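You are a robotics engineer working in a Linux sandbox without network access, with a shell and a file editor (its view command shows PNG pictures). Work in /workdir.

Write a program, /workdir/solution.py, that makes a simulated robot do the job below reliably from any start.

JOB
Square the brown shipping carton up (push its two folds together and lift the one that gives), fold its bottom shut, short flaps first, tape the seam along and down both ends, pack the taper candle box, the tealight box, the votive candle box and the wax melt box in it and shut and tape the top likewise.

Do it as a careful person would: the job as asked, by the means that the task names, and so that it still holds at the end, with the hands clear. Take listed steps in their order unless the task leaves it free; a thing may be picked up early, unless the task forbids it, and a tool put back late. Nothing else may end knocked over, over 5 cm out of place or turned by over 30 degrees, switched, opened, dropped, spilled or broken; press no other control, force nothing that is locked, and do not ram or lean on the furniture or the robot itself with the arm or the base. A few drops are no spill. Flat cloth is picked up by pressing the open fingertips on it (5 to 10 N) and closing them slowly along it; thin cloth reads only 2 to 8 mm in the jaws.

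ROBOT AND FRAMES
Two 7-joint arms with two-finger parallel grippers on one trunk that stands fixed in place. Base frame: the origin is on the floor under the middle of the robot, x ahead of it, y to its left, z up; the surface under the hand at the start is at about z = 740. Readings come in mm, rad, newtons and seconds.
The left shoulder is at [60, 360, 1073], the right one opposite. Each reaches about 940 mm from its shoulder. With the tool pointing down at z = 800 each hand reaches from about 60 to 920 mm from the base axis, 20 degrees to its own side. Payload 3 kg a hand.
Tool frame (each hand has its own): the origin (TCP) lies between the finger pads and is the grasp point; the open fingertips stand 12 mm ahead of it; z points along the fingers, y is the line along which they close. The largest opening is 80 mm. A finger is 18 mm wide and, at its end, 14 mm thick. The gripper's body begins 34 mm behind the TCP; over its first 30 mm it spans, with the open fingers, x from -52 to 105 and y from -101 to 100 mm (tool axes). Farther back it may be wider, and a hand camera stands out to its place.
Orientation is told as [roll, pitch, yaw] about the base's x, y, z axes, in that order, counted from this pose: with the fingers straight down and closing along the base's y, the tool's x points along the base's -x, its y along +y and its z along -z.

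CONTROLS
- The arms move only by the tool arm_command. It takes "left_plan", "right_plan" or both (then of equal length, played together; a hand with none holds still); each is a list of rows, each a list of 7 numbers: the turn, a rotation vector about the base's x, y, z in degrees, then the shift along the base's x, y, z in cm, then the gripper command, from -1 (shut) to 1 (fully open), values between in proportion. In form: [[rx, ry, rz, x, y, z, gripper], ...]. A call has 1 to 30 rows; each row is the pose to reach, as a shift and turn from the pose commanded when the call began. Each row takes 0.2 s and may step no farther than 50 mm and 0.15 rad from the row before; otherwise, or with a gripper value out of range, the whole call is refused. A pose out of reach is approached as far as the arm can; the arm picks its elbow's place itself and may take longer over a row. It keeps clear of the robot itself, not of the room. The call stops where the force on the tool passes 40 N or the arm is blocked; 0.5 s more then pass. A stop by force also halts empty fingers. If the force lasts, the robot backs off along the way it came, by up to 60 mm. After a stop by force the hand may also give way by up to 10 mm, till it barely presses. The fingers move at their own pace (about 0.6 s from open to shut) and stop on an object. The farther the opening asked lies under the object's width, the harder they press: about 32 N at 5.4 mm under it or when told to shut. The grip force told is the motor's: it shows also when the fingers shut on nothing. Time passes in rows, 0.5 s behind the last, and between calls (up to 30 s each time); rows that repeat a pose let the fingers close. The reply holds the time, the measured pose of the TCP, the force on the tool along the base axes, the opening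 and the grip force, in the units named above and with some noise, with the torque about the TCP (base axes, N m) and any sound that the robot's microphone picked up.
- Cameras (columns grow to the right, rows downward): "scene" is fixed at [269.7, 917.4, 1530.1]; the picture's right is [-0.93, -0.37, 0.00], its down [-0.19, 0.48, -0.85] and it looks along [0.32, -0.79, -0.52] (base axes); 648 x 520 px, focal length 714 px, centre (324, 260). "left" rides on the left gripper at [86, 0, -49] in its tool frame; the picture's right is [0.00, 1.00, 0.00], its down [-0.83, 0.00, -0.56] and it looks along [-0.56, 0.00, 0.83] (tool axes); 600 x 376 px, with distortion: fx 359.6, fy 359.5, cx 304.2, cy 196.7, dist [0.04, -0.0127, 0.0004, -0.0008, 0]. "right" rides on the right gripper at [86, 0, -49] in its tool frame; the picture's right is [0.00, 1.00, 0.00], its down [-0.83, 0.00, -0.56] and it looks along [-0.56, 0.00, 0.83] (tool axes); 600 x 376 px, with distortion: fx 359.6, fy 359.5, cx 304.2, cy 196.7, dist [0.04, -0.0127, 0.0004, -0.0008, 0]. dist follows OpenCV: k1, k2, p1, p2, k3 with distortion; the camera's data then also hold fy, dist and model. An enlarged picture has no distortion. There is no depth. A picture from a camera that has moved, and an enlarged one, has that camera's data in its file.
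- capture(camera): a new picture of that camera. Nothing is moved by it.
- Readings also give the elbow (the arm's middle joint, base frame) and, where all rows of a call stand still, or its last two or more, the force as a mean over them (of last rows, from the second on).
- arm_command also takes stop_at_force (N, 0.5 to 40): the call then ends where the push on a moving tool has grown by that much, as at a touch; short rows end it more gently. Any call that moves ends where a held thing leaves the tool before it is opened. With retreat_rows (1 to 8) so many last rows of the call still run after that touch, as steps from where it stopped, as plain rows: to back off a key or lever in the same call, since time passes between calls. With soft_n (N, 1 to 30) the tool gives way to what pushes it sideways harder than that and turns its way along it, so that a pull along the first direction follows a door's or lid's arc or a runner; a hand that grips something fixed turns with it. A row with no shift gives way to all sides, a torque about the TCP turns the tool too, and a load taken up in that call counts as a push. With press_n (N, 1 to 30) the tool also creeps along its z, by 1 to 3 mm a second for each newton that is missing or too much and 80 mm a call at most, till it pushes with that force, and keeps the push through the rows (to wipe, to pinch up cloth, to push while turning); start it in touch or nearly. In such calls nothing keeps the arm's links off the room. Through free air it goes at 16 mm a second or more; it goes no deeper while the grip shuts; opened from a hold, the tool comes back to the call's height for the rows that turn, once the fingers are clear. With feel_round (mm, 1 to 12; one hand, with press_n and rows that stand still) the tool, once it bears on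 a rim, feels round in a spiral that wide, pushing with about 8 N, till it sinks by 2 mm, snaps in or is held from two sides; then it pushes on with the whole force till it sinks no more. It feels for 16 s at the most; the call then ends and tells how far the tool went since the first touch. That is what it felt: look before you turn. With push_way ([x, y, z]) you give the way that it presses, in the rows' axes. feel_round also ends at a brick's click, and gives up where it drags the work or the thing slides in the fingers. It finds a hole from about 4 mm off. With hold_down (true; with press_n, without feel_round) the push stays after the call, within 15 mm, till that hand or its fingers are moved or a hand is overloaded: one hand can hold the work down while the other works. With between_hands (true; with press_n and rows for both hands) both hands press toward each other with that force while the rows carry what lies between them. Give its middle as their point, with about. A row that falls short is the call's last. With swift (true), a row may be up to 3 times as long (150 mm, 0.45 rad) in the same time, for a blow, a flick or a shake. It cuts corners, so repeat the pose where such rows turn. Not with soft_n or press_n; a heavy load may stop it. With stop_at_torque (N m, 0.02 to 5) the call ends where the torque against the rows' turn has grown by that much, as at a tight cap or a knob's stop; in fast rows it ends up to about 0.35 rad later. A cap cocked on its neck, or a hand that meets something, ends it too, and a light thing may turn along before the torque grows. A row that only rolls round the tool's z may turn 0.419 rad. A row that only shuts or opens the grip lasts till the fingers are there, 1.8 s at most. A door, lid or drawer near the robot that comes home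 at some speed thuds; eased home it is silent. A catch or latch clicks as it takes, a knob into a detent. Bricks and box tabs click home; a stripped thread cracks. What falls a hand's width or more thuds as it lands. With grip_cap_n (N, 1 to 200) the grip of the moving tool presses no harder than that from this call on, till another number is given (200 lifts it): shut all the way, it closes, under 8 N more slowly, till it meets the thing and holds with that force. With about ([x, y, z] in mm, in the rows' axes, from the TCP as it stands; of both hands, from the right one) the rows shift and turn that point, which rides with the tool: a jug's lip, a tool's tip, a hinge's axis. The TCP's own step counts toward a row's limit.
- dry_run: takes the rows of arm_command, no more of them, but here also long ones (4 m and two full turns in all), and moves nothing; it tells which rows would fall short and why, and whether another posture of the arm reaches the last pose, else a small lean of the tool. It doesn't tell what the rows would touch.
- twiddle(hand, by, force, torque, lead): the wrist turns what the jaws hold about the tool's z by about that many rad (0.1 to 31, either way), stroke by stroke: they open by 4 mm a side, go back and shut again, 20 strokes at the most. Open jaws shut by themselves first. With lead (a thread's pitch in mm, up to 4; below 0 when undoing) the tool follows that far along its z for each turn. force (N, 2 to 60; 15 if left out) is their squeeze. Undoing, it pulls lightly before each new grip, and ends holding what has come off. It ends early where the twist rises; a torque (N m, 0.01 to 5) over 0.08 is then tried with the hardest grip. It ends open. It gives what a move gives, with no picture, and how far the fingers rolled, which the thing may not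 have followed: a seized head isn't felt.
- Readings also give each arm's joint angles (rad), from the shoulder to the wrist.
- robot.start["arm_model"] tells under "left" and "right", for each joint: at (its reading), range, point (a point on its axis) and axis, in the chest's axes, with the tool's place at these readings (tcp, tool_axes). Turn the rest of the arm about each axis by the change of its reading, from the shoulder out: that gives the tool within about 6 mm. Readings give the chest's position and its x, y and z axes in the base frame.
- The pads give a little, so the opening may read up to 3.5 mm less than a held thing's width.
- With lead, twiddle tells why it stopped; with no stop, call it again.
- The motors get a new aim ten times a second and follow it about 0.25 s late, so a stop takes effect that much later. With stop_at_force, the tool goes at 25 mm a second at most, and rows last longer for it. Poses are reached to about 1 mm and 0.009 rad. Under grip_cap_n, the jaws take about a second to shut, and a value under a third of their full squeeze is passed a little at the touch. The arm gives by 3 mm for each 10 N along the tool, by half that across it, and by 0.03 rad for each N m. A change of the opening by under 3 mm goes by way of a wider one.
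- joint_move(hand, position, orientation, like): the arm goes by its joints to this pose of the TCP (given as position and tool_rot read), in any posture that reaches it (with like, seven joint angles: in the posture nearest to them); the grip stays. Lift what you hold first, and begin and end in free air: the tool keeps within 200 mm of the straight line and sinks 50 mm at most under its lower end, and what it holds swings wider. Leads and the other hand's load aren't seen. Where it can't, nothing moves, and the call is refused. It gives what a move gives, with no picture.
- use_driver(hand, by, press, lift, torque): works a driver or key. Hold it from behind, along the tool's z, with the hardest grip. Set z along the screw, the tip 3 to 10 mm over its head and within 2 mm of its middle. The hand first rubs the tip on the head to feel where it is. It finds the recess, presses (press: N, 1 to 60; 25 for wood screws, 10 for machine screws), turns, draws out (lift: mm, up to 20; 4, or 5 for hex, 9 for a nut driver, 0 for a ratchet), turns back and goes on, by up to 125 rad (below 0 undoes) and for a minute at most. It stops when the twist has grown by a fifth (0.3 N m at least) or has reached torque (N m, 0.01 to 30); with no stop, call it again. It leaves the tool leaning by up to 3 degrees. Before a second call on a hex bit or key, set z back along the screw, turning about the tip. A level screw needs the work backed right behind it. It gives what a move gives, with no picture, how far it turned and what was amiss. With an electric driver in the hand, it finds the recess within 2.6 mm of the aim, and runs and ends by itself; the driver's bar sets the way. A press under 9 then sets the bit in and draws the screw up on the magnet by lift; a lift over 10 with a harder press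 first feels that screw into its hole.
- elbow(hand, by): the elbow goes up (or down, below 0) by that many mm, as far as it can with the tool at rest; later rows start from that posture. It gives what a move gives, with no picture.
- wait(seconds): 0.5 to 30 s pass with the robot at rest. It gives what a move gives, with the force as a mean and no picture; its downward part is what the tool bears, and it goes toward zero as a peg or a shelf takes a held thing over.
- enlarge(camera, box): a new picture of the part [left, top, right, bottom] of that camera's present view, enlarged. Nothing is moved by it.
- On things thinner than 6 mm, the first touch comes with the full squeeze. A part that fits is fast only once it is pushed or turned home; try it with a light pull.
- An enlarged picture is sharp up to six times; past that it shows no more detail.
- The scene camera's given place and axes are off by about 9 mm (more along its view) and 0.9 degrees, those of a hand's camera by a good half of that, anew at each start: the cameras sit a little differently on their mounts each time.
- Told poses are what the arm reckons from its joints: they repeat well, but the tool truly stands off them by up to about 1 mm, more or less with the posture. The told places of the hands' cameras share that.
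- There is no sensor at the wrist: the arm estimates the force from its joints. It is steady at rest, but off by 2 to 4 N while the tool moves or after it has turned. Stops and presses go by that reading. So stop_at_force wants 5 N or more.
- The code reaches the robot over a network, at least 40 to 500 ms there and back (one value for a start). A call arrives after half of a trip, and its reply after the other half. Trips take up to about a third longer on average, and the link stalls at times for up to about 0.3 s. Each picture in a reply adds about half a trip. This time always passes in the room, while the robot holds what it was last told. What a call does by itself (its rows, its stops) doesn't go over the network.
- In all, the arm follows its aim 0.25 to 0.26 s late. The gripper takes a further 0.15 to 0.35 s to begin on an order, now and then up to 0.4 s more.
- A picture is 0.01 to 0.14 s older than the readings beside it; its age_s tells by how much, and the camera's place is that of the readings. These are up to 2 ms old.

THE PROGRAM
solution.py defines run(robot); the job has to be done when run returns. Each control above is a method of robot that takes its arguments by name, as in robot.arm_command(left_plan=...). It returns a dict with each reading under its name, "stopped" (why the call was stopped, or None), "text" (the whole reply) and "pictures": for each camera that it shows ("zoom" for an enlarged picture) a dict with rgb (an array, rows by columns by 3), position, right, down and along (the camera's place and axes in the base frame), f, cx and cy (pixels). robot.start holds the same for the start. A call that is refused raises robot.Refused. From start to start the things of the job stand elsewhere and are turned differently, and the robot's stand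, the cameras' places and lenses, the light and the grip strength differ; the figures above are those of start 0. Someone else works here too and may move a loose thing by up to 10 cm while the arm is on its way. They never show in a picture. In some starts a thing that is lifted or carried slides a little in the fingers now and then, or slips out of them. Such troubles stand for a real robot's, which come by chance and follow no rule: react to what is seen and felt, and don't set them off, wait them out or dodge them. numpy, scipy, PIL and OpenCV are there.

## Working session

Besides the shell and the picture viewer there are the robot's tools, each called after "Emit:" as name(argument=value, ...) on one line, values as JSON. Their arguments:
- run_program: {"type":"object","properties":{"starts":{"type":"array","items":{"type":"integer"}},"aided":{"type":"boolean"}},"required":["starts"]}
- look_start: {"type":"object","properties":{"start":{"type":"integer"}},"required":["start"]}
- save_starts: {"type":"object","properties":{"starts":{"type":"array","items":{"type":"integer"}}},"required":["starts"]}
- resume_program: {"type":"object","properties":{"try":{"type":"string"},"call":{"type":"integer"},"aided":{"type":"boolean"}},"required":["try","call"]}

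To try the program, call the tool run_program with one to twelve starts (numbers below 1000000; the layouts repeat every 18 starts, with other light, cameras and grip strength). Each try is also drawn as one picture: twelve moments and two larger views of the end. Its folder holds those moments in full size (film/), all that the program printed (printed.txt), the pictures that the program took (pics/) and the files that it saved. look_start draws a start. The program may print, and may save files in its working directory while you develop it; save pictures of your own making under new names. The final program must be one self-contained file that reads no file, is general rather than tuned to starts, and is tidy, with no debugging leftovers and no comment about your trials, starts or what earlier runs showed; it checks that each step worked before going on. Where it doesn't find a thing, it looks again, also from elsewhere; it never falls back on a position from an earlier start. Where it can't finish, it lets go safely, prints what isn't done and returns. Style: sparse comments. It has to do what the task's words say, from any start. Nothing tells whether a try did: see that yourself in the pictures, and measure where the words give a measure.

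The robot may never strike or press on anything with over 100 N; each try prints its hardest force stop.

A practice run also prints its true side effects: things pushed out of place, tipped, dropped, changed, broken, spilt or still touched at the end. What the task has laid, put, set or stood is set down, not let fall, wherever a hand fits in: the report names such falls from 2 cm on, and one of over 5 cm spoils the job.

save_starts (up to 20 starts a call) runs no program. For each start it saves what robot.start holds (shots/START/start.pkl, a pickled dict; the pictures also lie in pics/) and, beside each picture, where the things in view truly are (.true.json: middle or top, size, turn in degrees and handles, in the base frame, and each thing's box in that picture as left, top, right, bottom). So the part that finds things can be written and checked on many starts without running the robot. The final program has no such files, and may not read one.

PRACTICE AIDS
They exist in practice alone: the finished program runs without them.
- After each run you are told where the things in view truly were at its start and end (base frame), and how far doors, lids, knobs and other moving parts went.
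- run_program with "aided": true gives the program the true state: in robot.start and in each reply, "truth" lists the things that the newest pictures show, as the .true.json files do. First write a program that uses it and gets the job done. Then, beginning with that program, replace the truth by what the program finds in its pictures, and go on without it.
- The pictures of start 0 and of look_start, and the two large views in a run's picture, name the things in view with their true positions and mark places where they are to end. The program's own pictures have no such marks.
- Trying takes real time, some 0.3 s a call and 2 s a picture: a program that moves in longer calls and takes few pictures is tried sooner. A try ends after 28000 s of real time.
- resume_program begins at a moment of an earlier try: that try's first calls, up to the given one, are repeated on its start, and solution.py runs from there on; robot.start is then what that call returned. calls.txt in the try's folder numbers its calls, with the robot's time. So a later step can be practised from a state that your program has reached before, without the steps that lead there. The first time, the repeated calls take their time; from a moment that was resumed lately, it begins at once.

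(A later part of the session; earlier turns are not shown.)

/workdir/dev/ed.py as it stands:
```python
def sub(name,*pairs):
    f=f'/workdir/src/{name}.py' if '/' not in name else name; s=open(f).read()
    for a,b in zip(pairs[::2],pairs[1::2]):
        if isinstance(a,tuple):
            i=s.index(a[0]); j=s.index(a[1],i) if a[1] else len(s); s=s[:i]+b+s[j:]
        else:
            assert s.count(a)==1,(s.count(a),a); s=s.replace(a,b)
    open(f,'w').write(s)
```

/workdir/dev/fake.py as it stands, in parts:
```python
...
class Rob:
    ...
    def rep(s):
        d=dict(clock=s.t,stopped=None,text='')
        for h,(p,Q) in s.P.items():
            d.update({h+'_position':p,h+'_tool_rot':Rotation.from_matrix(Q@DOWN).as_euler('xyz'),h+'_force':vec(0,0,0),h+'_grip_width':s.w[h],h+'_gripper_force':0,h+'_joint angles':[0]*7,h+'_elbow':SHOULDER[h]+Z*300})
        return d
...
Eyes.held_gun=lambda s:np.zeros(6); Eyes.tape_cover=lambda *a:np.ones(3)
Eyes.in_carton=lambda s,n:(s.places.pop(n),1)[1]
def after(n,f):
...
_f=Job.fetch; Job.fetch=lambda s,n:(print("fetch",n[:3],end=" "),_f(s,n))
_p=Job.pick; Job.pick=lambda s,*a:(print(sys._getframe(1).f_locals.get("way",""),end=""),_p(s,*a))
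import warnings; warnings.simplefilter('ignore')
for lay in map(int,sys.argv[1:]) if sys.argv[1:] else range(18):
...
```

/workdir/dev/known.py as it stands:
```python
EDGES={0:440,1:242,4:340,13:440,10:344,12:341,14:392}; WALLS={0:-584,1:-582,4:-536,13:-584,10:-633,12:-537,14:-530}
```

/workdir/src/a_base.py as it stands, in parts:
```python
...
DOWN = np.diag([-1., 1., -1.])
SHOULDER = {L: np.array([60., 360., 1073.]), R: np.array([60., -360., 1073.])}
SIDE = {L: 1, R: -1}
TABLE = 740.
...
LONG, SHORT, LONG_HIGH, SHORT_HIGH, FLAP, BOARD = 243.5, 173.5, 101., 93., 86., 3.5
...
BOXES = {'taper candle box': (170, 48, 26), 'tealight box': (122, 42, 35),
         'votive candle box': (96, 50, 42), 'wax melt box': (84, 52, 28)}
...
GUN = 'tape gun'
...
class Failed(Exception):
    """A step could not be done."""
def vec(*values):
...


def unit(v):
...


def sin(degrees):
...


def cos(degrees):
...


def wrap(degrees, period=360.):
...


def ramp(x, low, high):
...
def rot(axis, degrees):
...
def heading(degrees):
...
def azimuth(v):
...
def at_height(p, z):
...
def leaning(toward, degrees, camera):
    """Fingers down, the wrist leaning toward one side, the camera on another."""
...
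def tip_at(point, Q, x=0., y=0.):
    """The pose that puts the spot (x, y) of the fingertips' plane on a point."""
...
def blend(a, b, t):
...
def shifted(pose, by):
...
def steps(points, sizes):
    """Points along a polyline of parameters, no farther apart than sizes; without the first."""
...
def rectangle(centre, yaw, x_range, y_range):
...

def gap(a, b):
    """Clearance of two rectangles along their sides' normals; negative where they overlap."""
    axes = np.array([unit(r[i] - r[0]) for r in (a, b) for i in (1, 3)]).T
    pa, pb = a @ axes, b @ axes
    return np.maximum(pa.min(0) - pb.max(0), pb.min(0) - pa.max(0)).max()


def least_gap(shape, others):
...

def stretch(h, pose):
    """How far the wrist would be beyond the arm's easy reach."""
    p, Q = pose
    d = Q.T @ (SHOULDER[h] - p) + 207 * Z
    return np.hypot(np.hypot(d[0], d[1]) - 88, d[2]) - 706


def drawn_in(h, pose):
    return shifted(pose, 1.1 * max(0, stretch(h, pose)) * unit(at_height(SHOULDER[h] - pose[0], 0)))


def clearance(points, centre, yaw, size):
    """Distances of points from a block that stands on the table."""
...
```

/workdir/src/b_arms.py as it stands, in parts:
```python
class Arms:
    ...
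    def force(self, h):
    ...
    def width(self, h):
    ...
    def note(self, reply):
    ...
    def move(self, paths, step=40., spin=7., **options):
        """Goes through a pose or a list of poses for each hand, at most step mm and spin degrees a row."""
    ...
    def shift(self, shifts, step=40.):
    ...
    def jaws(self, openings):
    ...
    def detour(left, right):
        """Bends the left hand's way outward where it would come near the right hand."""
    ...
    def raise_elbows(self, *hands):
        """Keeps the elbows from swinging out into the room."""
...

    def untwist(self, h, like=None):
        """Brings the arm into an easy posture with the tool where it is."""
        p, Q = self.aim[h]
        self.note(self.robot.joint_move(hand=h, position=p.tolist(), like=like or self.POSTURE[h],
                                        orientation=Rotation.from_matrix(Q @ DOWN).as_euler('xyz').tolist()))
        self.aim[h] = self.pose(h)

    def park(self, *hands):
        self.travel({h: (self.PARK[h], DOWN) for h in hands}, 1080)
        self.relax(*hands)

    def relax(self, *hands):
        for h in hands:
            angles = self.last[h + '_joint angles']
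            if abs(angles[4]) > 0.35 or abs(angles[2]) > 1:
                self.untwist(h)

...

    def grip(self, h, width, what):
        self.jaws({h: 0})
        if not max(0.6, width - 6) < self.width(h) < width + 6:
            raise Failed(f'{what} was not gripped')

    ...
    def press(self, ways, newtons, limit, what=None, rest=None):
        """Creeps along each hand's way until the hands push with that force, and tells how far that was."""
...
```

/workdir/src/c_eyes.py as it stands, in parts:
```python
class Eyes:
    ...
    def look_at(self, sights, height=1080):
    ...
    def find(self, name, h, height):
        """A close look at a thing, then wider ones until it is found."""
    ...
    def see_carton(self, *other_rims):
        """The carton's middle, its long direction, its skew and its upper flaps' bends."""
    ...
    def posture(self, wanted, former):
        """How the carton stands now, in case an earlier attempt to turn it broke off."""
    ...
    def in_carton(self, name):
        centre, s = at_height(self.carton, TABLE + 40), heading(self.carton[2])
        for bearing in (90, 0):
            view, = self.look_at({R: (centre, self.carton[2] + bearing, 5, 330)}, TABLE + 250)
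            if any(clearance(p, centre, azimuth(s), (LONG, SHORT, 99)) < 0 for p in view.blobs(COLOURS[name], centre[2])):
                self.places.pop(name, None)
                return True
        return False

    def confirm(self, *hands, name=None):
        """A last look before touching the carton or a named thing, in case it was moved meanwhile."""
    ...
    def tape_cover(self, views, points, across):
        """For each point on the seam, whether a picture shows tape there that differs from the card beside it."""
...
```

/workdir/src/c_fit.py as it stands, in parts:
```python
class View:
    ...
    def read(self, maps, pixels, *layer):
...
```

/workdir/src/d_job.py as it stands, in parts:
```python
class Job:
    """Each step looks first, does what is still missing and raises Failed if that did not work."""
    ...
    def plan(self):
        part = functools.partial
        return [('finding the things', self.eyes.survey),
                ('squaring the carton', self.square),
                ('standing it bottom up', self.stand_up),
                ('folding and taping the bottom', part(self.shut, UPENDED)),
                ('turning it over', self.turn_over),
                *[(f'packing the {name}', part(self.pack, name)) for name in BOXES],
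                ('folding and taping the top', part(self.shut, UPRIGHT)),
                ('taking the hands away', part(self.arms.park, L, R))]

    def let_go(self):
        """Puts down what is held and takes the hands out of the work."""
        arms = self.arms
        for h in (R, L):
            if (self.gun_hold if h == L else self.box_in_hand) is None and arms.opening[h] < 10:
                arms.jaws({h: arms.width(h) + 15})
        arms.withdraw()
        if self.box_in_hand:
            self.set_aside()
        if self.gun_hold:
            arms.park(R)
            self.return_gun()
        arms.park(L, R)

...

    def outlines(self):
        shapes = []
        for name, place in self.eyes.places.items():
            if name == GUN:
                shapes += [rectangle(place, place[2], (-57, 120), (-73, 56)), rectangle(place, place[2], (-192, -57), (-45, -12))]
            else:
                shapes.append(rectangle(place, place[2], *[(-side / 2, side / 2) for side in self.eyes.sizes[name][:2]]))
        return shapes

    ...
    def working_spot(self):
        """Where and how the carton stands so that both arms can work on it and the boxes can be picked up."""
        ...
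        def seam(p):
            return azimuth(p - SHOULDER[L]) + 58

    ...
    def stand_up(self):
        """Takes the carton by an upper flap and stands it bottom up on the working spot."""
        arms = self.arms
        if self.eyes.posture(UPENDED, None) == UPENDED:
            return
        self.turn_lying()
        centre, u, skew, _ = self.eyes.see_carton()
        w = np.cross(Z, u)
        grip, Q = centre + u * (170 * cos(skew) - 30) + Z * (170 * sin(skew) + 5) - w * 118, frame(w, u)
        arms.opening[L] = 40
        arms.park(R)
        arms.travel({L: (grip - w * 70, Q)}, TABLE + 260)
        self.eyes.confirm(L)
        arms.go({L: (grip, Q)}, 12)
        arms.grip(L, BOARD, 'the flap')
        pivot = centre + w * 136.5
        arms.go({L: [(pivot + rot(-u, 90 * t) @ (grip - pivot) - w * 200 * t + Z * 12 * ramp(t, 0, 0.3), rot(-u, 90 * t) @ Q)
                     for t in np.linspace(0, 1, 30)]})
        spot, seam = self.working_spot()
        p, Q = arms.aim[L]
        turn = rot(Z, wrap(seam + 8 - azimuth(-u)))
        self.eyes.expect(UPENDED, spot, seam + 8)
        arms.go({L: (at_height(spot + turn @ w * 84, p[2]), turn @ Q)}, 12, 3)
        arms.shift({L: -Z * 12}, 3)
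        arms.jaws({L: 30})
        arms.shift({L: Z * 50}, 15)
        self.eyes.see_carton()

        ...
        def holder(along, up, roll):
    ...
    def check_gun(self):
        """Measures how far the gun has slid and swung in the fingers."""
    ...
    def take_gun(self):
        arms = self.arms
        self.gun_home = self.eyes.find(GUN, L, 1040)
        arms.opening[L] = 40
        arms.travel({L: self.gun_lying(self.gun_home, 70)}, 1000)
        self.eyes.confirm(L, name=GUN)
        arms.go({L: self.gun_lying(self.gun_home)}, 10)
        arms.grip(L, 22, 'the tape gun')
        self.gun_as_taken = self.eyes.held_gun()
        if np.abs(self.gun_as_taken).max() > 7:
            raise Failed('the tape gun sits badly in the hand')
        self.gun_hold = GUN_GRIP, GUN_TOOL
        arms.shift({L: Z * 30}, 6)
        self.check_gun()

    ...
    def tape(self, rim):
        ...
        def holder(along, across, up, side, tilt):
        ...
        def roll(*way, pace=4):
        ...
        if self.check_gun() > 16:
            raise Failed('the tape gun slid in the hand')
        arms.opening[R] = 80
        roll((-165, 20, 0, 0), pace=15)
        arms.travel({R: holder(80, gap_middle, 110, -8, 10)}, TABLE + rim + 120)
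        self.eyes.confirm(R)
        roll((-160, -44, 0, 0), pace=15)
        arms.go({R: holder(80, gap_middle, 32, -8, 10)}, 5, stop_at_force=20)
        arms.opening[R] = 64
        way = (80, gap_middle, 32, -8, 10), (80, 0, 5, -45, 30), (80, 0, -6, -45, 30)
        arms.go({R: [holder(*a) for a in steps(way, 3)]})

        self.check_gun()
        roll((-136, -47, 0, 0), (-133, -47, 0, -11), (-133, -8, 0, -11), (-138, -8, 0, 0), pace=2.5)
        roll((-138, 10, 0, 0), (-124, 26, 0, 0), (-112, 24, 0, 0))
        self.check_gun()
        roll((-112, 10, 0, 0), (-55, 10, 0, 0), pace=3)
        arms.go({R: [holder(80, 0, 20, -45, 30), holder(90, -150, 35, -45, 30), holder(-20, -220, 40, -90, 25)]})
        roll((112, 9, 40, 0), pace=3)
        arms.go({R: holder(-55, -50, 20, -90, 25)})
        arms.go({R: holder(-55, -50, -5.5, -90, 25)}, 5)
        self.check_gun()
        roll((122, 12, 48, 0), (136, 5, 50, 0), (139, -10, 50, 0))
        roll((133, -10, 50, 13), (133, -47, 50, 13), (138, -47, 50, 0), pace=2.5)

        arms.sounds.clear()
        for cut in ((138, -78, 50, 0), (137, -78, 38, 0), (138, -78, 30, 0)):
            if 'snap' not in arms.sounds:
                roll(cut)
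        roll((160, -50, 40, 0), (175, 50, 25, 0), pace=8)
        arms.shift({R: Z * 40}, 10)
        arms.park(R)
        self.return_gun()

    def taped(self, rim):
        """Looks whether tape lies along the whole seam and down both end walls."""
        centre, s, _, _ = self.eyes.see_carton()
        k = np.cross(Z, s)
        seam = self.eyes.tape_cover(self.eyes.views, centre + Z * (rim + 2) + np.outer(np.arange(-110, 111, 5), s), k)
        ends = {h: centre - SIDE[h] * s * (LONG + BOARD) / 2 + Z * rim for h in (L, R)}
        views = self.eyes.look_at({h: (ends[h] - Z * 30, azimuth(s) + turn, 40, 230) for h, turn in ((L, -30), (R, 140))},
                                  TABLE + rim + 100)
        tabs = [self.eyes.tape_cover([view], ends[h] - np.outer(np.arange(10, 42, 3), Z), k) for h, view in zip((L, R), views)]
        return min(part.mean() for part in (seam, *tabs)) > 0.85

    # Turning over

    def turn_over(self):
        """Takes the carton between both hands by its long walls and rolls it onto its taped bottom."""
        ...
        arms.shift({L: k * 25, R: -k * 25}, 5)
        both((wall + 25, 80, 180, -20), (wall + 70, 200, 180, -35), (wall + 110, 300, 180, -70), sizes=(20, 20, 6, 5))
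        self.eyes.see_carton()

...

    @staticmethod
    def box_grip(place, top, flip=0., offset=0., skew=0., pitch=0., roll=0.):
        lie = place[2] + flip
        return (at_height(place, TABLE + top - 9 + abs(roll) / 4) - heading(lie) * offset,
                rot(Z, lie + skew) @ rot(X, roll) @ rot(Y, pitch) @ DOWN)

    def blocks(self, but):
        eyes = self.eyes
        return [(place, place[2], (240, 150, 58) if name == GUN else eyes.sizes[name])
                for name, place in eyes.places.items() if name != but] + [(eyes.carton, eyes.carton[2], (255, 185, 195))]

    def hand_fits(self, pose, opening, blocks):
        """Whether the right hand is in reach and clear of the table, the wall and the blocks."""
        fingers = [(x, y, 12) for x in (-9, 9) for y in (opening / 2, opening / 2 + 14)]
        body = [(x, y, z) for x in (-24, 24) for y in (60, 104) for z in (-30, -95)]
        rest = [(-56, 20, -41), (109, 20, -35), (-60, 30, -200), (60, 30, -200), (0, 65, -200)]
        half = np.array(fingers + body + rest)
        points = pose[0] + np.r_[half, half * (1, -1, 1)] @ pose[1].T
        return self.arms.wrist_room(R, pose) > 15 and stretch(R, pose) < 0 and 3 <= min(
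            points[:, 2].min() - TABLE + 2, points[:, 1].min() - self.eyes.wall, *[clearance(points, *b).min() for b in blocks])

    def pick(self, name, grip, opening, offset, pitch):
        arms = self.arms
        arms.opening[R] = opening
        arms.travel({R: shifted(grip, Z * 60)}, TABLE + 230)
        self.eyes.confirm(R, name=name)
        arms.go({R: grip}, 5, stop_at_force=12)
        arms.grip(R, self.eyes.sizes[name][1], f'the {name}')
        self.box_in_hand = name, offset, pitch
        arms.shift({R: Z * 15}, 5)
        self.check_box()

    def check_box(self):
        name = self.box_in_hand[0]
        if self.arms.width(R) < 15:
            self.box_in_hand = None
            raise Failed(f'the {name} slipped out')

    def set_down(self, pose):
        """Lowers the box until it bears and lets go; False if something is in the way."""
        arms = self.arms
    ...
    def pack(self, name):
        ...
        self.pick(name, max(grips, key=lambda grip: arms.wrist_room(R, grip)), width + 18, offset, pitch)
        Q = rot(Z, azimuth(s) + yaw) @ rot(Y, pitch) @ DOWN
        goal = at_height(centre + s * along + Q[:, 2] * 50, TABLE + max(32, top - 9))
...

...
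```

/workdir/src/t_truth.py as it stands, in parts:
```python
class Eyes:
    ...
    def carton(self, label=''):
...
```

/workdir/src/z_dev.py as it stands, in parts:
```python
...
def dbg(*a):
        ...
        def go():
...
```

```bash
cd /workdir
python3 - <<'E'
exec(open('dev/ed.py').read())
sub('a_base',('def stretch(','def drawn_in'),'''def wrist(h, pose):
    p, Q = pose
    return p - 207 * Q[:, 2] + 88 * Q @ unit(at_height(Q.T @ (SHOULDER[h] - p), 0))


def stretch(h, pose):
    """How far the wrist would be beyond the arm's easy reach."""
    return np.linalg.norm(wrist(h, pose) - SHOULDER[h]) - 706


def forearm(h, pose):
    """The middles of balls of 55 mm radius that cover the forearm's lower half with the elbow up."""
    back = SHOULDER[h] - wrist(h, pose)
    span, left = np.linalg.norm(back), unit(np.cross(back, Z))
    rise = np.degrees(np.arccos(min(1, (span ** 2 + 393 ** 2 - 327 ** 2) / (2 * span * 393))))
    return np.array([wrist(h, pose) + rot(left, rise) @ back * up / span + left * SIDE[h] * aside
                     for up in (0, 50, 100, 150) for aside in (0, 40, 80)])


''')
sub('b_arms',("    @staticmethod\n    def yaw(","    @staticmethod\n    def detour"),'''    @staticmethod
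    def yaw(h, pose, last_joint=-45.):
        """The turn of a tool about the vertical, in the count that suits this angle of the last joint."""
        x, y, z, w = Rotation.from_matrix(pose[1] @ DOWN).as_quat()
        middle = azimuth(pose[0] - SHOULDER[h]) + last_joint * SIDE[h]
        return middle + wrap(2 * np.degrees(np.arctan2(z, w)) - middle)

    def wrist_room(self, h, pose):
        """Roughly how many degrees the last joint has left."""
        return 164 - abs(self.yaw(h, pose) - azimuth(pose[0] - SHOULDER[h]) + 45 * SIDE[h])

    def travel(self, goals, height, step=45., spin=8.):
        """Up to a height, across, turning the way that the wrist can, and down to the goals."""
        paths = {}
        for h, goal in goals.items():
            a, b = [(at_height(p, max(p[2], height)), Q) for p, Q in (self.aim[h], goal)]
            paths[h] = a, b, self.yaw(h, b) - self.yaw(h, a, np.degrees(self.last[h + '_joint angles'][6]))
        count = int(max(max(np.linalg.norm(b[0] - a[0]) / step, abs(turn) / spin) for a, b, turn in paths.values()) * 1.1) + 1
        for h, (a, b, turn) in paths.items():
            unturned = b[0], rot(Z, -turn) @ b[1]
            across = [(t, blend(a, unturned, t)) for t in np.linspace(0, 1, count + 1)]
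            paths[h] = [(p, rot(Z, turn * t) @ Q) for t, (p, Q) in across] + [goals[h]]
        if L in paths:
            paths[L][:-1] = self.detour(paths[L][:-1], paths[R][:-1] if R in paths else [self.aim[R]])
        for h, path in paths.items():
            path[:-1] = [drawn_in(h, pose) for pose in path[:-1]]
        if any(self.aim[h][0][2] < height - 1 for h in paths):
            self.go({h: path[0] for h, path in paths.items()}, step, spin)
        folded = R in paths and min(np.linalg.norm((p - SHOULDER[R])[:2]) for p, _ in paths[R]) < 495
        size = 4 if folded else 20
        for first in range(1, count + 2, size):
            self.raise_elbows(*paths)
            if not self.move({h: path[first:first + size] for h, path in paths.items()}, step, spin):
                if self.last['stopped']:
                    raise Failed('an arm was stopped on its way')
                for h, path in paths.items():
                    self.by_joints(h, path[-2])
                return self.go(goals, step, spin)

''',("    def untwist","    def park"),'''    def by_joints(self, h, pose):
        """Goes to a pose in an easy posture."""
        self.note(self.robot.joint_move(hand=h, position=pose[0].tolist(), like=self.POSTURE[h],
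                                        orientation=Rotation.from_matrix(pose[1] @ DOWN).as_euler('xyz').tolist()))
        self.aim[h] = self.pose(h)

''',"self.untwist(h)","self.by_joints(h, self.aim[h])")
sub('d_job',
"                ('squaring the carton', self.square),","                ('bringing the boxes within reach', self.gather),\n                ('squaring the carton', self.square),",
"    def outlines(self):\n        shapes = []\n        for name, place in self.eyes.places.items():\n            if name == GUN:","    def outlines(self, but=None):\n        shapes = []\n        for name, place in self.eyes.places.items():\n            if name == GUN:",
"            else:\n                shapes.append(rectangle(place, place[2], *[(-side / 2, side / 2) for side in self.eyes.sizes[name][:2]]))","            elif name != but:\n                shapes.append(footprint(place, self.eyes.sizes[name]))",
"wrap(seam + 8 - azimuth(-u))","wrap(seam + 5 - azimuth(-u))","spot, seam + 8)","spot, seam + 5)",
"            return azimuth(p - SHOULDER[L]) + 58","            return azimuth(p - SHOULDER[L]) + 58 - 4 * ramp(p[0], 500, 540)",
("        arms.opening[R] = 64","        roll((112, 9, 40"),'''        arms.opening[R] = 56
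        way = (80, gap_middle, 32, -8, 10), (80, 0, 5, -60, 30), (80, 0, -6, -60, 30)
        arms.go({R: [holder(*a) for a in steps(way, 3)]})

        self.check_gun()
        roll((-136, -47, 0, 0), (-133, -47, 0, -11), (-133, -8, 0, -11), (-138, -8, 0, 0), pace=2.5)
        roll((-138, 10, 0, 0), (-124, 26, 0, 0), (-112, 24, 0, 0))
        self.check_gun()
        roll((-112, 10, 0, 0), (-90, 10, 0, 0), pace=3)
        arms.go({R: [holder(80, -10, 20, -60, 30), holder(90, -150, 35, -60, 30), holder(-20, -220, 40, -90, 25)]})
''',("        arms.sounds.clear()","        arms.shift({R: Z * 40}"),"        roll((160, -45, 45, 0), (185, 60, 30, 0), pace=8)\n",
"pace=2.5)\n\n        roll((160","pace=2.5)\n        roll((160",
("        seam = self.eyes.tape_cover(self.eyes.views","    # Turning over"),'''        cover = [self.eyes.tape_cover(self.eyes.views, centre + Z * (rim + 2) + np.outer(np.arange(-110, 111, 5), s), k)]
        self.arms.park(R)
        for side, turn in ((-1, -30), (1, -140)):
            end = centre + side * s * (LONG + BOARD) / 2 + Z * rim
            views = self.eyes.look_at({L: (end - Z * 30, azimuth(s) + turn, 40, 230)}, TABLE + rim + 100)
            cover.append(self.eyes.tape_cover(views, end - np.outer(np.arange(10, 42, 3), Z), k))
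        return min(part.mean() for part in cover) > 0.85

''',
"(wall + 110, 300, 180, -70), sizes=(20, 20, 6, 5))","(wall + 90, 260, 180, -50), sizes=(20, 20, 6, 5))\n        arms.go({h: (centre + SIDE[h] * k * 210 + Z * 340, rot(Z, SIDE[h] * 50) @ DOWN) for h in (L, R)})",
("    def blocks(self, but)","        Q = rot(Z, azimuth(s) + yaw)"),'''    def blocks(self, but, ahead=False):
        """What is in the way of a hand now, or will be once the carton stands."""
        eyes = self.eyes
        blocks = [(place, place[2], (240, 150, 58) if name == GUN else eyes.sizes[name])
                  for name, place in eyes.places.items() if name != but]
        if eyes.rim:
            return blocks + [(eyes.carton, eyes.carton[2], (255, 185, 193))]
        if ahead:
            return blocks + [(*self.working_spot(), (275, 215, 196))]
        return blocks + [(eyes.carton[:3] + heading(eyes.carton[2]) * 85, eyes.carton[2], (415, 275, 14))]

    def hand_fits(self, pose, opening, blocks):
        """Whether the right hand is in reach and clear of the table, the wall and the blocks."""
        if stretch(R, pose) > 0 or self.arms.wrist_room(R, pose) < 15:
            return False
        fingers = [(x, y, 12) for x in (-9, 9) for y in (opening / 2, opening / 2 + 14)]
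        body = [(x, y, z) for x in (-24, 24) for y in (60, 104) for z in (-30, -95)]
        rest = [(-56, 20, -41), (109, 20, -35), (-60, 30, -200), (60, 30, -200), (0, 65, -200)]
        half = np.array(fingers + body + rest)
        points, arm = pose[0] + np.r_[half, half * (1, -1, 1)] @ pose[1].T, forearm(R, pose)
        return 3 <= min(points[:, 2].min() - TABLE + 2, points[:, 1].min() - self.eyes.wall,
                        *[min(clearance(points, *b).min(), clearance(arm, *b).min() - 55) for b in blocks])

    def opening_for(self, name, way):
        return (self.eyes.sizes[name][1] + 18 * abs(sin(way[2]))) / cos(way[2]) + (10 if way[2] else 18)

    def can_grip(self, name, place, way, blocks):
        size, opening = self.eyes.sizes[name], self.opening_for(name, way)
        grip = self.box_grip(place, size[2], *way)
        underside = grip[0] + vec((-52, 0, -45), (105, 0, -39)) @ grip[1].T
        return opening <= 80 and self.hand_fits(grip, opening, blocks) and clearance(underside, place, place[2], size).min() > 2

    def packed_top(self, name):
        under = self.PACKING[name][3]
        return (self.packed_top(under) if under else 2 * BOARD) + self.eyes.sizes[name][2]

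    def packing_ways(self, name, place, blocks):
        """The grips with which a box at that place can go straight into the carton."""
        ways = [(flip, self.PACKING[name][2], 0, 7 if self.packed_top(name) < 40 else 0) for flip in (0, 180)]
        return [way for way in ways if self.can_grip(name, place, way, blocks)]

    def pick(self, name, way):
        arms, size = self.arms, self.eyes.sizes[name]
        grip = self.box_grip(self.eyes.places[name], size[2], *way)
        arms.opening[R] = opening = self.opening_for(name, way)
        arms.travel({R: shifted(grip, Z * 60)}, TABLE + 230)
        self.eyes.confirm(R, name=name)
        arms.go({R: grip}, 5, stop_at_force=12)
        arms.grip(R, size[1] - 6, opening - 4, f'the {name}')
        self.box_in_hand = name, way
        arms.shift({R: Z * 15}, 5)
        self.check_box()

    def check_box(self):
        name = self.box_in_hand[0]
        if self.arms.width(R) < 15:
            self.box_in_hand = None
            raise Failed(f'the {name} slipped out')

    def set_down(self, pose):
        """Lowers the box until it bears, and lets go."""
        arms = self.arms
        self.check_box()
        arms.move({R: shifted(pose, -Z * 4)}, 5, stop_at_force=7)
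        self.check_box()
        if arms.pose(R)[0][2] > pose[0][2] + 17:
            raise Failed(f'the {self.box_in_hand[0]} met something on its way down')
        arms.jaws({R: min(80, arms.width(R) + 10)})
        self.box_in_hand = None

    def set_aside(self):
        """Puts the held box on a free spot from which it can be packed."""
        eyes, (name, way) = self.eyes, self.box_in_hand
        size, blocks = eyes.sizes[name], self.blocks(name, ahead=True)
        needed = ((-170, 170), (-190, 190)) if eyes.rim else ((-240, 340), (-125, 125))
        others = self.outlines(name) + [rectangle(eyes.carton, eyes.carton[2], *needed)]
        places = [vec(x, y, yaw) for x in np.arange(eyes.edge + 100, 760, 25) for y in np.arange(eyes.wall + 90, -170, 25)
                  for yaw in range(0, 180, 45)]
        places.sort(key=lambda p: np.linalg.norm(p[:2] - (660, -280)) - 8 * min(50, least_gap(footprint(p, size), others)))
        fitting = (p + Z * flip for p in places for flip in (0, 180)
                   if self.can_grip(name, p + Z * flip, way, blocks) and self.packing_ways(name, p, blocks))
        place = next(fitting, places[0])
        pose = self.box_grip(place, size[2], *way)
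        self.arms.travel({R: shifted(pose, Z * 40)}, TABLE + (250 if eyes.rim else 110), 30, 6)
        self.set_down(pose)
        eyes.places[name] = place
        self.arms.shift({R: Z * 60})

    def fetch(self, name):
        """Takes a box in the plainest way that fits, and sets it aside."""
        place, blocks = self.eyes.places[name], self.blocks(name)
        end = min(45, self.eyes.sizes[name][0] / 2 - 16)
        ways = itertools.product((0, 180), (0, -25, 25, -end, end), (0, -14, 14, -27, 27, -38, 38),
                                 (0, -15, 15, -30, 30, 45), (0, -7, 7, -14, 14))
        for way in sorted(ways, key=lambda way: np.abs(way) @ (0, 0.4, 1, 0.5, 2)):
            if self.can_grip(name, place, way, blocks):
                self.pick(name, way)
                return self.set_aside()
        raise Failed(f'the {name} is out of reach')

    def within_reach(self, name):
        """Finds a box, moves it if it can't be packed from where it lies, and tells how to grip it."""
        for _ in range(3):
            place = self.eyes.find(name, R, TABLE + 240)
            ways = self.packing_ways(name, place, self.blocks(name, ahead=True))
            if ways:
                return max(ways, key=lambda way: self.arms.wrist_room(R, self.box_grip(place, 0, *way)))
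            self.fetch(name)
        raise Failed(f'the {name} could not be brought within reach')

    def gather(self):
        """Moves the boxes that the standing carton would bar the arm from."""
        for name in BOXES:
            if name in self.eyes.places and not self.packing_ways(name, self.eyes.places[name], self.blocks(name, ahead=True)):
                self.arms.park(L)
                self.within_reach(name)

    def pack(self, name):
        arms, eyes = self.arms, self.eyes
        along, yaw, _, _ = self.PACKING[name]
        centre, s, _, _ = eyes.see_carton()
        arms.park(L)
        if name not in eyes.places and eyes.in_carton(name):
            return
        way = self.within_reach(name)
        self.pick(name, way)
        del eyes.places[name]
''',"rot(Y, pitch) @ DOWN\n        goal = at_height(centre + s * along + Q[:, 2] * 50, TABLE + max(32, top - 9))","rot(Y, way[3]) @ DOWN\n        goal = at_height(centre + s * along + Q[:, 2] * 50, TABLE + max(32, self.packed_top(name) - 9))",
"arms.grip(L, BOARD, 'the flap')","arms.grip(L, 0.6, 9, 'the flap')","arms.grip(L, 22, 'the tape gun')","arms.grip(L, 16, 28, 'the tape gun')",
"        if self.box_in_hand:\n            self.set_aside()","        if self.box_in_hand:\n            self.check_box()\n            self.set_aside()")
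sub('b_arms',"def grip(self, h, width, what):","def grip(self, h, least, most, what):","max(0.6, width - 6) < self.width(h) < width + 6","least < self.width(h) < most")
sub('a_base',"def gap(a, b):","def footprint(place, size):\n    return rectangle(place, place[2], *[(-side / 2, side / 2) for side in size[:2]])\n\n\ndef gap(a, b):")
sub('c_eyes',"                self.places.pop(name, None)\n","")
sub('dev/fake.py',"Eyes.in_carton=lambda s,n:(s.places.pop(n),1)[1]","Eyes.in_carton=lambda s,n:1","h+'_joint angles':[0]*7","h+'_joint angles':[0]*6+[-.785]",
"import warnings","_s=Job.set_aside\ndef _sa(s):\n    n=s.box_in_hand[0]; _s(s); p=s.eyes.places[n]; print('->',p,round(least_gap(footprint(p,s.eyes.sizes[n]),s.outlines(n))),'LATE '*bool(s.eyes.rim),end=' ')\nJob.set_aside=_sa\nimport warnings",
'print(sys._getframe(1).f_locals.get("way",""),end="")','sys._getframe(1).f_code.co_name=="fetch" and print(*a[1],end=" ")')
E
time python3 dev/fake.py
```

```text
0: fetch tea 180 0 0 -15 0 -> [ 615. -494.   90.] 48  t 937 [537.  67.  21.] take_gun/l/far 4; return_gun/l/far 4; turn_over/l/wrist 1;
1: t 928 [469.   7.  16.] turn_over/l/wrist 6;
2: t 895 [497.  37.  20.] turn_over/l/wrist 6;
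3: fetch wax 180 25 0 -15 0 -> [ 658. -370.    0.] 51  t 919 [510.  57.  21.] turn_over/l/wrist 4;
4: fetch tea 0 45 0 -15 -7 -> [ 740. -421.    0.] 54  t 930 [487.  27.  18.] turn_over/l/wrist 5;
5: fetch tea 0 0 0 30 0 -> [ 613. -420.    0.] 39  t 941 [510.  47.  20.] turn_over/l/wrist 4;
6: t 912 [489.  27.  19.] turn_over/l/wrist 5;
7: fetch tea 0 0 0 -30 0 -> [ 660. -395.  180.] 54  t 945 [497.  37.  20.] turn_over/l/wrist 6;
8: fetch tap 0 25 0 0 0 -> [ 481. -420.  135.] 86  fetch wax 180 -25 0 0 0 -> [ 756. -345.   90.] 45  t 1003 [493.  37.  20.] turn_over/l/wrist 6;
9: t 914 [495.  37.  20.] turn_over/l/wrist 6;
10: t 913 [501.  37.  20.] turn_over/l/wrist 5;
11: fetch tea 0 45 0 -15 -7 -> [ 708. -395.   90.] 24  t 925 [530.  67.  21.] take_gun/l/wrist 10; tape/l/wrist 10; return_gun/l/wrist 10; shut/l/wrist 9; turn_over/l/wrist 2;
12: fetch tap 0 0 0 0 0 -> [ 641. -297.   90.] 42  t 914 [498.  37.  20.] turn_over/l/wrist 6;
13: fetch tea 0 0 0 -30 0 -> [ 540. -469.  315.] 48  fetch vot 0 0 0 -30 0 -> [ 615. -344.  270.] 14  fetch tap 0 -45 0 0 0 -> [ 715. -269.   90.] 51 LATE  t 1016 [537.  67.  21.] turn_over/l/wrist 1;
14: fetch tea FAILED bringing the boxes within reach the tealight box is out of reach t 30 [592.  82. -82.]
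15: t 881 [502.  37.  20.] turn_over/l/wrist 5;
16: fetch tea 0 0 38 45 0 -> [ 666. -320.    0.] 41  t 935 [513.  57.  21.] turn_over/l/wrist 4;
17: fetch vot 180 0 27 45 -14 -> [ 732. -395.  315.] 58  t 951 [499.  37.  20.] turn_over/l/wrist 6;
real	1m3.348s
user	1m3.259s
sys	0m0.100s
```

```bash
cd /workdir; cat > dev/x1.py <<'E'
def _gather(self):
    arms, eyes, name = self.arms, self.eyes, 'tealight box'
    arms.park(L)
    place = eyes.find(name, R, 980); size = eyes.sizes[name]
    back = unit(at_height(SHOULDER[R] - place, 0))
    e, n = heading(place[2]), heading(place[2] + 90)
    spot = at_height(place, TABLE + size[2]) + e * np.sign(e @ back) * 25 + n * np.sign(n @ back) * 5
    Q = leaning(back, 40, -back)
    pose = tip_at(spot, Q, x=-9); dbg('stretch', stretch(R, pose))
    arms.opening[R] = 10
    arms.travel({R: shifted(pose, Z * 30)}, 980)
    for d in (4, 8, 12, 16, 20, 24, 30):
        t = arms.robot.dry_run(right_plan=[[0, 0, 0, *(-back * d / 10), -0.75]])['text']
        dbg(round(stretch(R, shifted(arms.aim[R], -back * d))), t[-200:])
    arms.go({R: shifted(pose, Z * 3)}, 5)
    arms.press({R: -Z}, 8, 10)
    for i in range(4):
        arms.shift({R: back * 8}, 3); dbg(arms.force(R))
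    arms.shift({R: Z * 50})
    eyes.find(name, R, 980)
    _g(self)
_g = Job.gather
Job.gather = lambda self: _gather(self) if np.linalg.norm(self.eyes.places['tealight box'][:2] - (885, -47)) < 12 else _g(self)
E
./mk until=2 fails=1 extra=dev/x1.py
```

```text
(no output)
```

Emit:
run_program(starts=[14,16,4,11], aided=true)

```text
start 14: the program ran to its end; ended at 136 s after 83 calls; force stops 0; side effects: order lights is still touched; picture: runs/059_start14/film.png
truly, at the start (base frame, mm): brown shipping carton middle [592.0, 82.0, 742.0], turned -82.0 degrees; taper candle box middle [506.0, -334.0, 753.0], turned -123.0 degrees; brown shipping carton inside top [548.0, 76.0, 828.0], turned -82.0 degrees; tealight box middle [885.0, -47.0, 757.0], turned -78.0 degrees; votive candle box middle [652.0, -313.0, 761.0], turned 19.0 degrees; wax melt box middle [739.0, -420.0, 754.0], turned -95.0 degrees; brown shipping carton left bottom flap middle [498.0, 104.0, 749.0], turned to 0.0 degrees (shut 90.0, open 0.0); brown shipping carton left wall middle [587.0, 116.0, 749.0], turned to 2.0 degrees (shut 90.0, open 0.0); brown shipping carton front bottom flap middle [499.0, 69.0, 742.0], turned to 0.0 degrees (shut 90.0, open 0.0); brown shipping carton left top flap middle [676.0, 128.0, 749.0], turned to 0.0 degrees (shut 90.0, open 0.0); brown shipping carton front top flap middle [685.0, 94.0, 742.0], turned to 0.0 degrees (shut 90.0, open 0.0); brown shipping carton right bottom flap middle [530.0, -134.0, 745.0], turned to -0.0 degrees (shut 90.0, open 0.0); brown shipping carton right wall middle [619.0, -122.0, 745.0], turned to 2.0 degrees (shut 90.0, open 0.0); brown shipping carton back bottom flap middle [522.0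, -99.0, 752.0], turned to 0.0 degrees (shut 90.0, open 0.0); brown shipping carton back wall middle [615.0, -87.0, 752.0], turned to 178.0 degrees (shut 90.0, open 0.0); brown shipping carton right top flap middle [708.0, -110.0, 745.0], turned to -0.0 degrees (shut 90.0, open 0.0)
truly, at the end (base frame, mm): brown shipping carton middle [592.0, 82.0, 742.0], turned -82.0 degrees; taper candle box middle [506.0, -334.0, 753.0], turned -123.0 degrees; brown shipping carton inside top [548.0, 76.0, 828.0], turned -82.0 degrees; tealight box middle [640.0, -399.0, 843.0], turned -179.0 degrees; votive candle box middle [652.0, -313.0, 761.0], turned 19.0 degrees; wax melt box middle [739.0, -420.0, 754.0], turned -95.0 degrees; brown shipping carton right top flap middle [708.0, -110.0, 745.0], turned to -0.0 degrees (shut 90.0, open 0.0); brown shipping carton back wall middle [615.0, -87.0, 752.0], turned to 178.0 degrees (shut 90.0, open 0.0); brown shipping carton back bottom flap middle [522.0, -99.0, 752.0], turned to 0.0 degrees (shut 90.0, open 0.0); brown shipping carton back top flap middle [708.0, -74.0, 752.0], turned to 0.0 degrees (shut 90.0, open 0.0)
truly, parts that move: brown shipping carton left bottom flap turns from 90 (shut) to 0 (open) degrees: 0 at the start, 0 to 0 on the way, 0 at the end; brown shipping carton left wall turns from 90 (shut) to 0 (open) degrees: 2 at the start, 2 to 2 on the way, 2 at the end; brown shipping carton front bottom flap turns from 90 (shut) to 0 (open) degrees: 0 at the start, 0 to 0 on the way, 0 at the end; brown shipping carton left top flap turns from 90 (shut) to 0 (open) degrees: 0 at the start, 0 to 0 on the way, 0 at the end; brown shipping carton front top flap turns from 90 (shut) to 0 (open) degrees: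 0 at the start, 0 to 0 on the way, 0 at the end; brown shipping carton right bottom flap turns from 90 (shut) to 0 (open) degrees: -0 at the start, -0 to -0 on the way, -0 at the end; brown shipping carton right wall turns from 90 (shut) to 0 (open) degrees: 2 at the start, 2 to 2 on the way, 2 at the end; brown shipping carton back bottom flap turns from 90 (shut) to 0 (open) degrees: 0 at the start, 0 to 0 on the way, 0 at the end
Bringing the boxes within reach: an arm was stopped on its way.
halted at call 76

start 16: the program ran to its end; ended at 110 s after 52 calls; force stops 0; side effects: none; picture: runs/059_start16/film.png
truly, at the start (base frame, mm): brown shipping carton middle [597.0, 77.0, 742.0], turned -95.0 degrees; taper candle box middle [578.0, -400.0, 753.0], turned -30.0 degrees; brown shipping carton inside top [553.0, 81.0, 829.0], turned -95.0 degrees; tealight box middle [852.0, 4.0, 757.0], turned 147.0 degrees; votive candle box middle [852.0, -287.0, 761.0], turned 111.0 degrees; wax melt box middle [784.0, -430.0, 754.0], turned -23.0 degrees; brown shipping carton right wall middle [580.0, -128.0, 745.0], turned to 2.0 degrees (shut 90.0, open 0.0); brown shipping carton right bottom flap middle [491.0, -120.0, 745.0], turned to -0.0 degrees (shut 90.0, open 0.0); brown shipping carton back wall middle [583.0, -92.0, 752.0], turned to 178.0 degrees (shut 90.0, open 0.0); brown shipping carton back bottom flap middle [490.0, -85.0, 752.0], turned to 0.0 degrees (shut 90.0, open 0.0); brown shipping carton right top flap middle [670.0, -135.0, 745.0], turned to -0.0 degrees (shut 90.0, open 0.0); brown shipping carton back top flap middle [677.0, -100.0, 752.0], turned to 0.0 degrees (shut 90.0, open 0.0); brown shipping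 carton left wall middle [600.0, 112.0, 749.0], turned to 2.0 degrees (shut 90.0, open 0.0); brown shipping carton left bottom flap middle [510.0, 119.0, 749.0], turned to 0.0 degrees (shut 90.0, open 0.0); brown shipping carton left top flap middle [689.0, 105.0, 749.0], turned to 0.0 degrees (shut 90.0, open 0.0); brown shipping carton front bottom flap middle [503.0, 85.0, 742.0], turned to -0.0 degrees (shut 90.0, open 0.0)
truly, at the end (base frame, mm): brown shipping carton middle [597.0, 77.0, 742.0], turned -95.0 degrees; taper candle box middle [578.0, -400.0, 753.0], turned -30.0 degrees; brown shipping carton inside top [553.0, 81.0, 829.0], turned -95.0 degrees; tealight box middle [837.0, -192.0, 757.0], turned 178.0 degrees; wax melt box middle [784.0, -430.0, 754.0], turned -23.0 degrees; brown shipping carton back top flap middle [677.0, -100.0, 752.0], turned to 0.0 degrees (shut 90.0, open 0.0); brown shipping carton front top flap middle [691.0, 69.0, 742.0], turned to -0.0 degrees (shut 90.0, open 0.0); brown shipping carton left top flap middle [689.0, 105.0, 749.0], turned to 0.0 degrees (shut 90.0, open 0.0); brown shipping carton back wall middle [583.0, -92.0, 752.0], turned to 178.0 degrees (shut 90.0, open 0.0); carton leaflet middle [1069.0, 20.0, 873.0], turned -90.0 degrees; brown shipping carton left wall middle [600.0, 112.0, 749.0], turned to 2.0 degrees (shut 90.0, open 0.0); brown shipping carton back bottom flap middle [490.0, -85.0, 752.0], turned to 0.0 degrees (shut 90.0, open 0.0); red tape gun middle [804.0, 271.0, 769.0], turned -80.0 degrees; brown shipping carton front bottom flap middle [503.0, 85.0, 742.0], turned to -0.0 degrees (shut 90.0, open 0.0); brown shipping carton left bottom flap middle [510.0, 119.0, 749.0],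 turned to 0.0 degrees (shut 90.0, open 0.0); pillar candle middle [1175.0, -315.0, 809.0], turned 90.0 degrees
truly, parts that move: brown shipping carton right wall turns from 90 (shut) to 0 (open) degrees: 2 at the start, 2 to 2 on the way, 2 at the end; brown shipping carton right bottom flap turns from 90 (shut) to 0 (open) degrees: -0 at the start, -0 to -0 on the way, -0 at the end; brown shipping carton back wall turns from 90 (shut) to 0 (open) degrees: 178 at the start, 178 to 178 on the way, 178 at the end; brown shipping carton back bottom flap turns from 90 (shut) to 0 (open) degrees: 0 at the start, 0 to 0 on the way, 0 at the end; brown shipping carton right top flap turns from 90 (shut) to 0 (open) degrees: -0 at the start, -0 to -0 on the way, -0 at the end; brown shipping carton back top flap turns from 90 (shut) to 0 (open) degrees: 0 at the start, 0 to 0 on the way, 0 at the end; brown shipping carton left wall turns from 90 (shut) to 0 (open) degrees: 2 at the start, 2 to 2 on the way, 2 at the end; brown shipping carton left bottom flap turns from 90 (shut) to 0 (open) degrees: 0 at the start, 0 to 0 on the way, 0 at the end
Bringing the boxes within reach: an arm was stopped on its way.
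halted at call 52

start 4: the program ran to its end; ended at 108 s after 53 calls; force stops 0; side effects: none; picture: runs/059_start4/film.png
truly, at the start (base frame, mm): brown shipping carton middle [530.0, 105.0, 742.0], turned -90.0 degrees; taper candle box middle [564.0, -319.0, 753.0], turned 118.0 degrees; brown shipping carton inside top [485.0, 105.0, 828.0], turned -90.0 degrees; tealight box middle [818.0, -17.0, 757.0], turned 93.0 degrees; votive candle box middle [725.0, -66.0, 761.0], turned -173.0 degrees; wax melt box middle [702.0, -293.0, 754.0], turned 58.0 degrees; brown shipping carton left wall middle [530.0, 140.0, 749.0], turned to 2.0 degrees (shut 90.0, open 0.0); brown shipping carton left bottom flap middle [440.0, 140.0, 749.0], turned to 0.0 degrees (shut 90.0, open 0.0); brown shipping carton front bottom flap middle [436.0, 105.0, 742.0], turned to 0.0 degrees (shut 90.0, open 0.0); brown shipping carton left top flap middle [620.0, 140.0, 749.0], turned to 0.0 degrees (shut 90.0, open 0.0); brown shipping carton front top flap middle [624.0, 105.0, 742.0], turned to 0.0 degrees (shut 90.0, open 0.0); brown shipping carton back wall middle [530.0, -65.0, 752.0], turned to 178.0 degrees (shut 90.0, open 0.0); brown shipping carton back bottom flap middle [436.0, -65.0, 752.0], turned to 0.0 degrees (shut 90.0, open 0.0); red tape gun middle [754.0, 271.0, 769.0], turned -80.0 degrees; brown shipping carton back top flap middle [624.0, -65.0, 752.0], turned to 0.0 degrees (shut 90.0, open 0.0); brown shipping carton right top flap middle [620.0, -100.0, 745.0], turned to -0.0 degrees (shut 90.0, open 0.0)
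truly, at the end (base frame, mm): brown shipping carton middle [530.0, 105.0, 742.0], turned -90.0 degrees; taper candle box middle [564.0, -319.0, 753.0], turned 118.0 degrees; brown shipping carton inside top [485.0, 105.0, 828.0], turned -90.0 degrees; tealight box middle [739.0, -422.0, 757.0], turned 0.0 degrees; votive candle box middle [738.0, -14.0, 761.0], turned -175.0 degrees; wax melt box middle [702.0, -293.0, 754.0], turned 58.0 degrees; brown shipping carton right top flap middle [620.0, -100.0, 745.0], turned to -0.0 degrees (shut 90.0, open 0.0); brown shipping carton back top flap middle [624.0, -65.0, 752.0], turned to 0.0 degrees (shut 90.0, open 0.0); brown shipping carton back wall middle [530.0, -65.0, 752.0], turned to 178.0 degrees (shut 90.0, open 0.0)
truly, parts that move: brown shipping carton left wall turns from 90 (shut) to 0 (open) degrees: 2 at the start, 2 to 2 on the way, 2 at the end; brown shipping carton left bottom flap turns from 90 (shut) to 0 (open) degrees: 0 at the start, 0 to 0 on the way, 0 at the end; brown shipping carton front bottom flap turns from 90 (shut) to 0 (open) degrees: 0 at the start, 0 to 0 on the way, 0 at the end; brown shipping carton left top flap turns from 90 (shut) to 0 (open) degrees: 0 at the start, 0 to 0 on the way, 0 at the end; brown shipping carton front top flap turns from 90 (shut) to 0 (open) degrees: 0 at the start, 0 to 0 on the way, 0 at the end; brown shipping carton back wall turns from 90 (shut) to 0 (open) degrees: 178 at the start, 178 to 178 on the way, 178 at the end; brown shipping carton back bottom flap turns from 90 (shut) to 0 (open) degrees: 0 at the start, 0 to 0 on the way, 0 at the end; brown shipping carton back top flap turns from 90 (shut) to 0 (open) degrees: 0 at the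 start, 0 to 0 on the way, 0 at the end
Bringing the boxes within reach: an arm was stopped or could not reach.

start 11: the program ran to its end; ended at 89 s after 39 calls; force stops 0; side effects: none; picture: runs/059_start11/film.png
truly, at the start (base frame, mm): brown shipping carton middle [621.0, 10.0, 742.0], turned -77.0 degrees; taper candle box middle [574.0, -413.0, 753.0], turned -168.0 degrees; brown shipping carton inside top [578.0, -1.0, 828.0], turned -77.0 degrees; tealight box middle [901.0, -147.0, 757.0], turned 48.0 degrees; votive candle box middle [819.0, -364.0, 761.0], turned 9.0 degrees; wax melt box middle [744.0, -523.0, 754.0], turned -63.0 degrees; brown shipping carton left wall middle [613.0, 44.0, 749.0], turned to 2.0 degrees (shut 90.0, open 0.0); brown shipping carton left top flap middle [700.0, 65.0, 749.0], turned to 0.0 degrees (shut 90.0, open 0.0); brown shipping carton left bottom flap middle [525.0, 23.0, 749.0], turned to 0.0 degrees (shut 90.0, open 0.0); brown shipping carton front top flap middle [712.0, 32.0, 742.0], turned to 0.0 degrees (shut 90.0, open 0.0); brown shipping carton front bottom flap middle [530.0, -12.0, 742.0], turned to 0.0 degrees (shut 90.0, open 0.0); brown shipping carton right bottom flap middle [581.0, -211.0, 745.0], turned to -0.0 degrees (shut 90.0, open 0.0); red tape gun middle [871.0, 165.0, 769.0], turned -63.0 degrees; brown shipping carton back bottom flap middle [569.0, -177.0, 752.0], turned to 0.0 degrees (shut 90.0, open 0.0); brown shipping carton back wall middle [661.0, -155.0, 752.0], turned to 178.0 degrees (shut 90.0, open 0.0); brown shipping carton back top flap middle [752.0, -134.0, 752.0], turned to 0.0 degrees (shut 90.0, open 0.0)
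truly, at the end (base frame, mm): brown shipping carton middle [621.0, 10.0, 742.0], turned -77.0 degrees; taper candle box middle [574.0, -413.0, 753.0], turned -168.0 degrees; brown shipping carton inside top [578.0, -1.0, 828.0], turned -77.0 degrees; tealight box middle [590.0, -520.0, 757.0], turned 0.0 degrees; votive candle box middle [819.0, -364.0, 761.0], turned 9.0 degrees; wax melt box middle [744.0, -523.0, 754.0], turned -63.0 degrees; brown shipping carton right bottom flap middle [581.0, -211.0, 745.0], turned to -0.0 degrees (shut 90.0, open 0.0); brown shipping carton back bottom flap middle [569.0, -177.0, 752.0], turned to 0.0 degrees (shut 90.0, open 0.0); brown shipping carton right wall middle [669.0, -190.0, 745.0], turned to 2.0 degrees (shut 90.0, open 0.0)
truly, parts that move: brown shipping carton left wall turns from 90 (shut) to 0 (open) degrees: 2 at the start, 2 to 2 on the way, 2 at the end; brown shipping carton left top flap turns from 90 (shut) to 0 (open) degrees: 0 at the start, 0 to 0 on the way, 0 at the end; brown shipping carton left bottom flap turns from 90 (shut) to 0 (open) degrees: 0 at the start, 0 to 0 on the way, 0 at the end; brown shipping carton front top flap turns from 90 (shut) to 0 (open) degrees: 0 at the start, 0 to 0 on the way, 0 at the end; brown shipping carton front bottom flap turns from 90 (shut) to 0 (open) degrees: 0 at the start, 0 to 0 on the way, 0 at the end; brown shipping carton right bottom flap turns from 90 (shut) to 0 (open) degrees: -0 at the start, -0 to -0 on the way, -0 at the end; brown shipping carton back bottom flap turns from 90 (shut) to 0 (open) degrees: 0 at the start, 0 to 0 on the way, 0 at the end; brown shipping carton back wall turns from 90 (shut) to 0 (open) degrees: 178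 at the start, 178 to 178 on the way, 178 at the end
```

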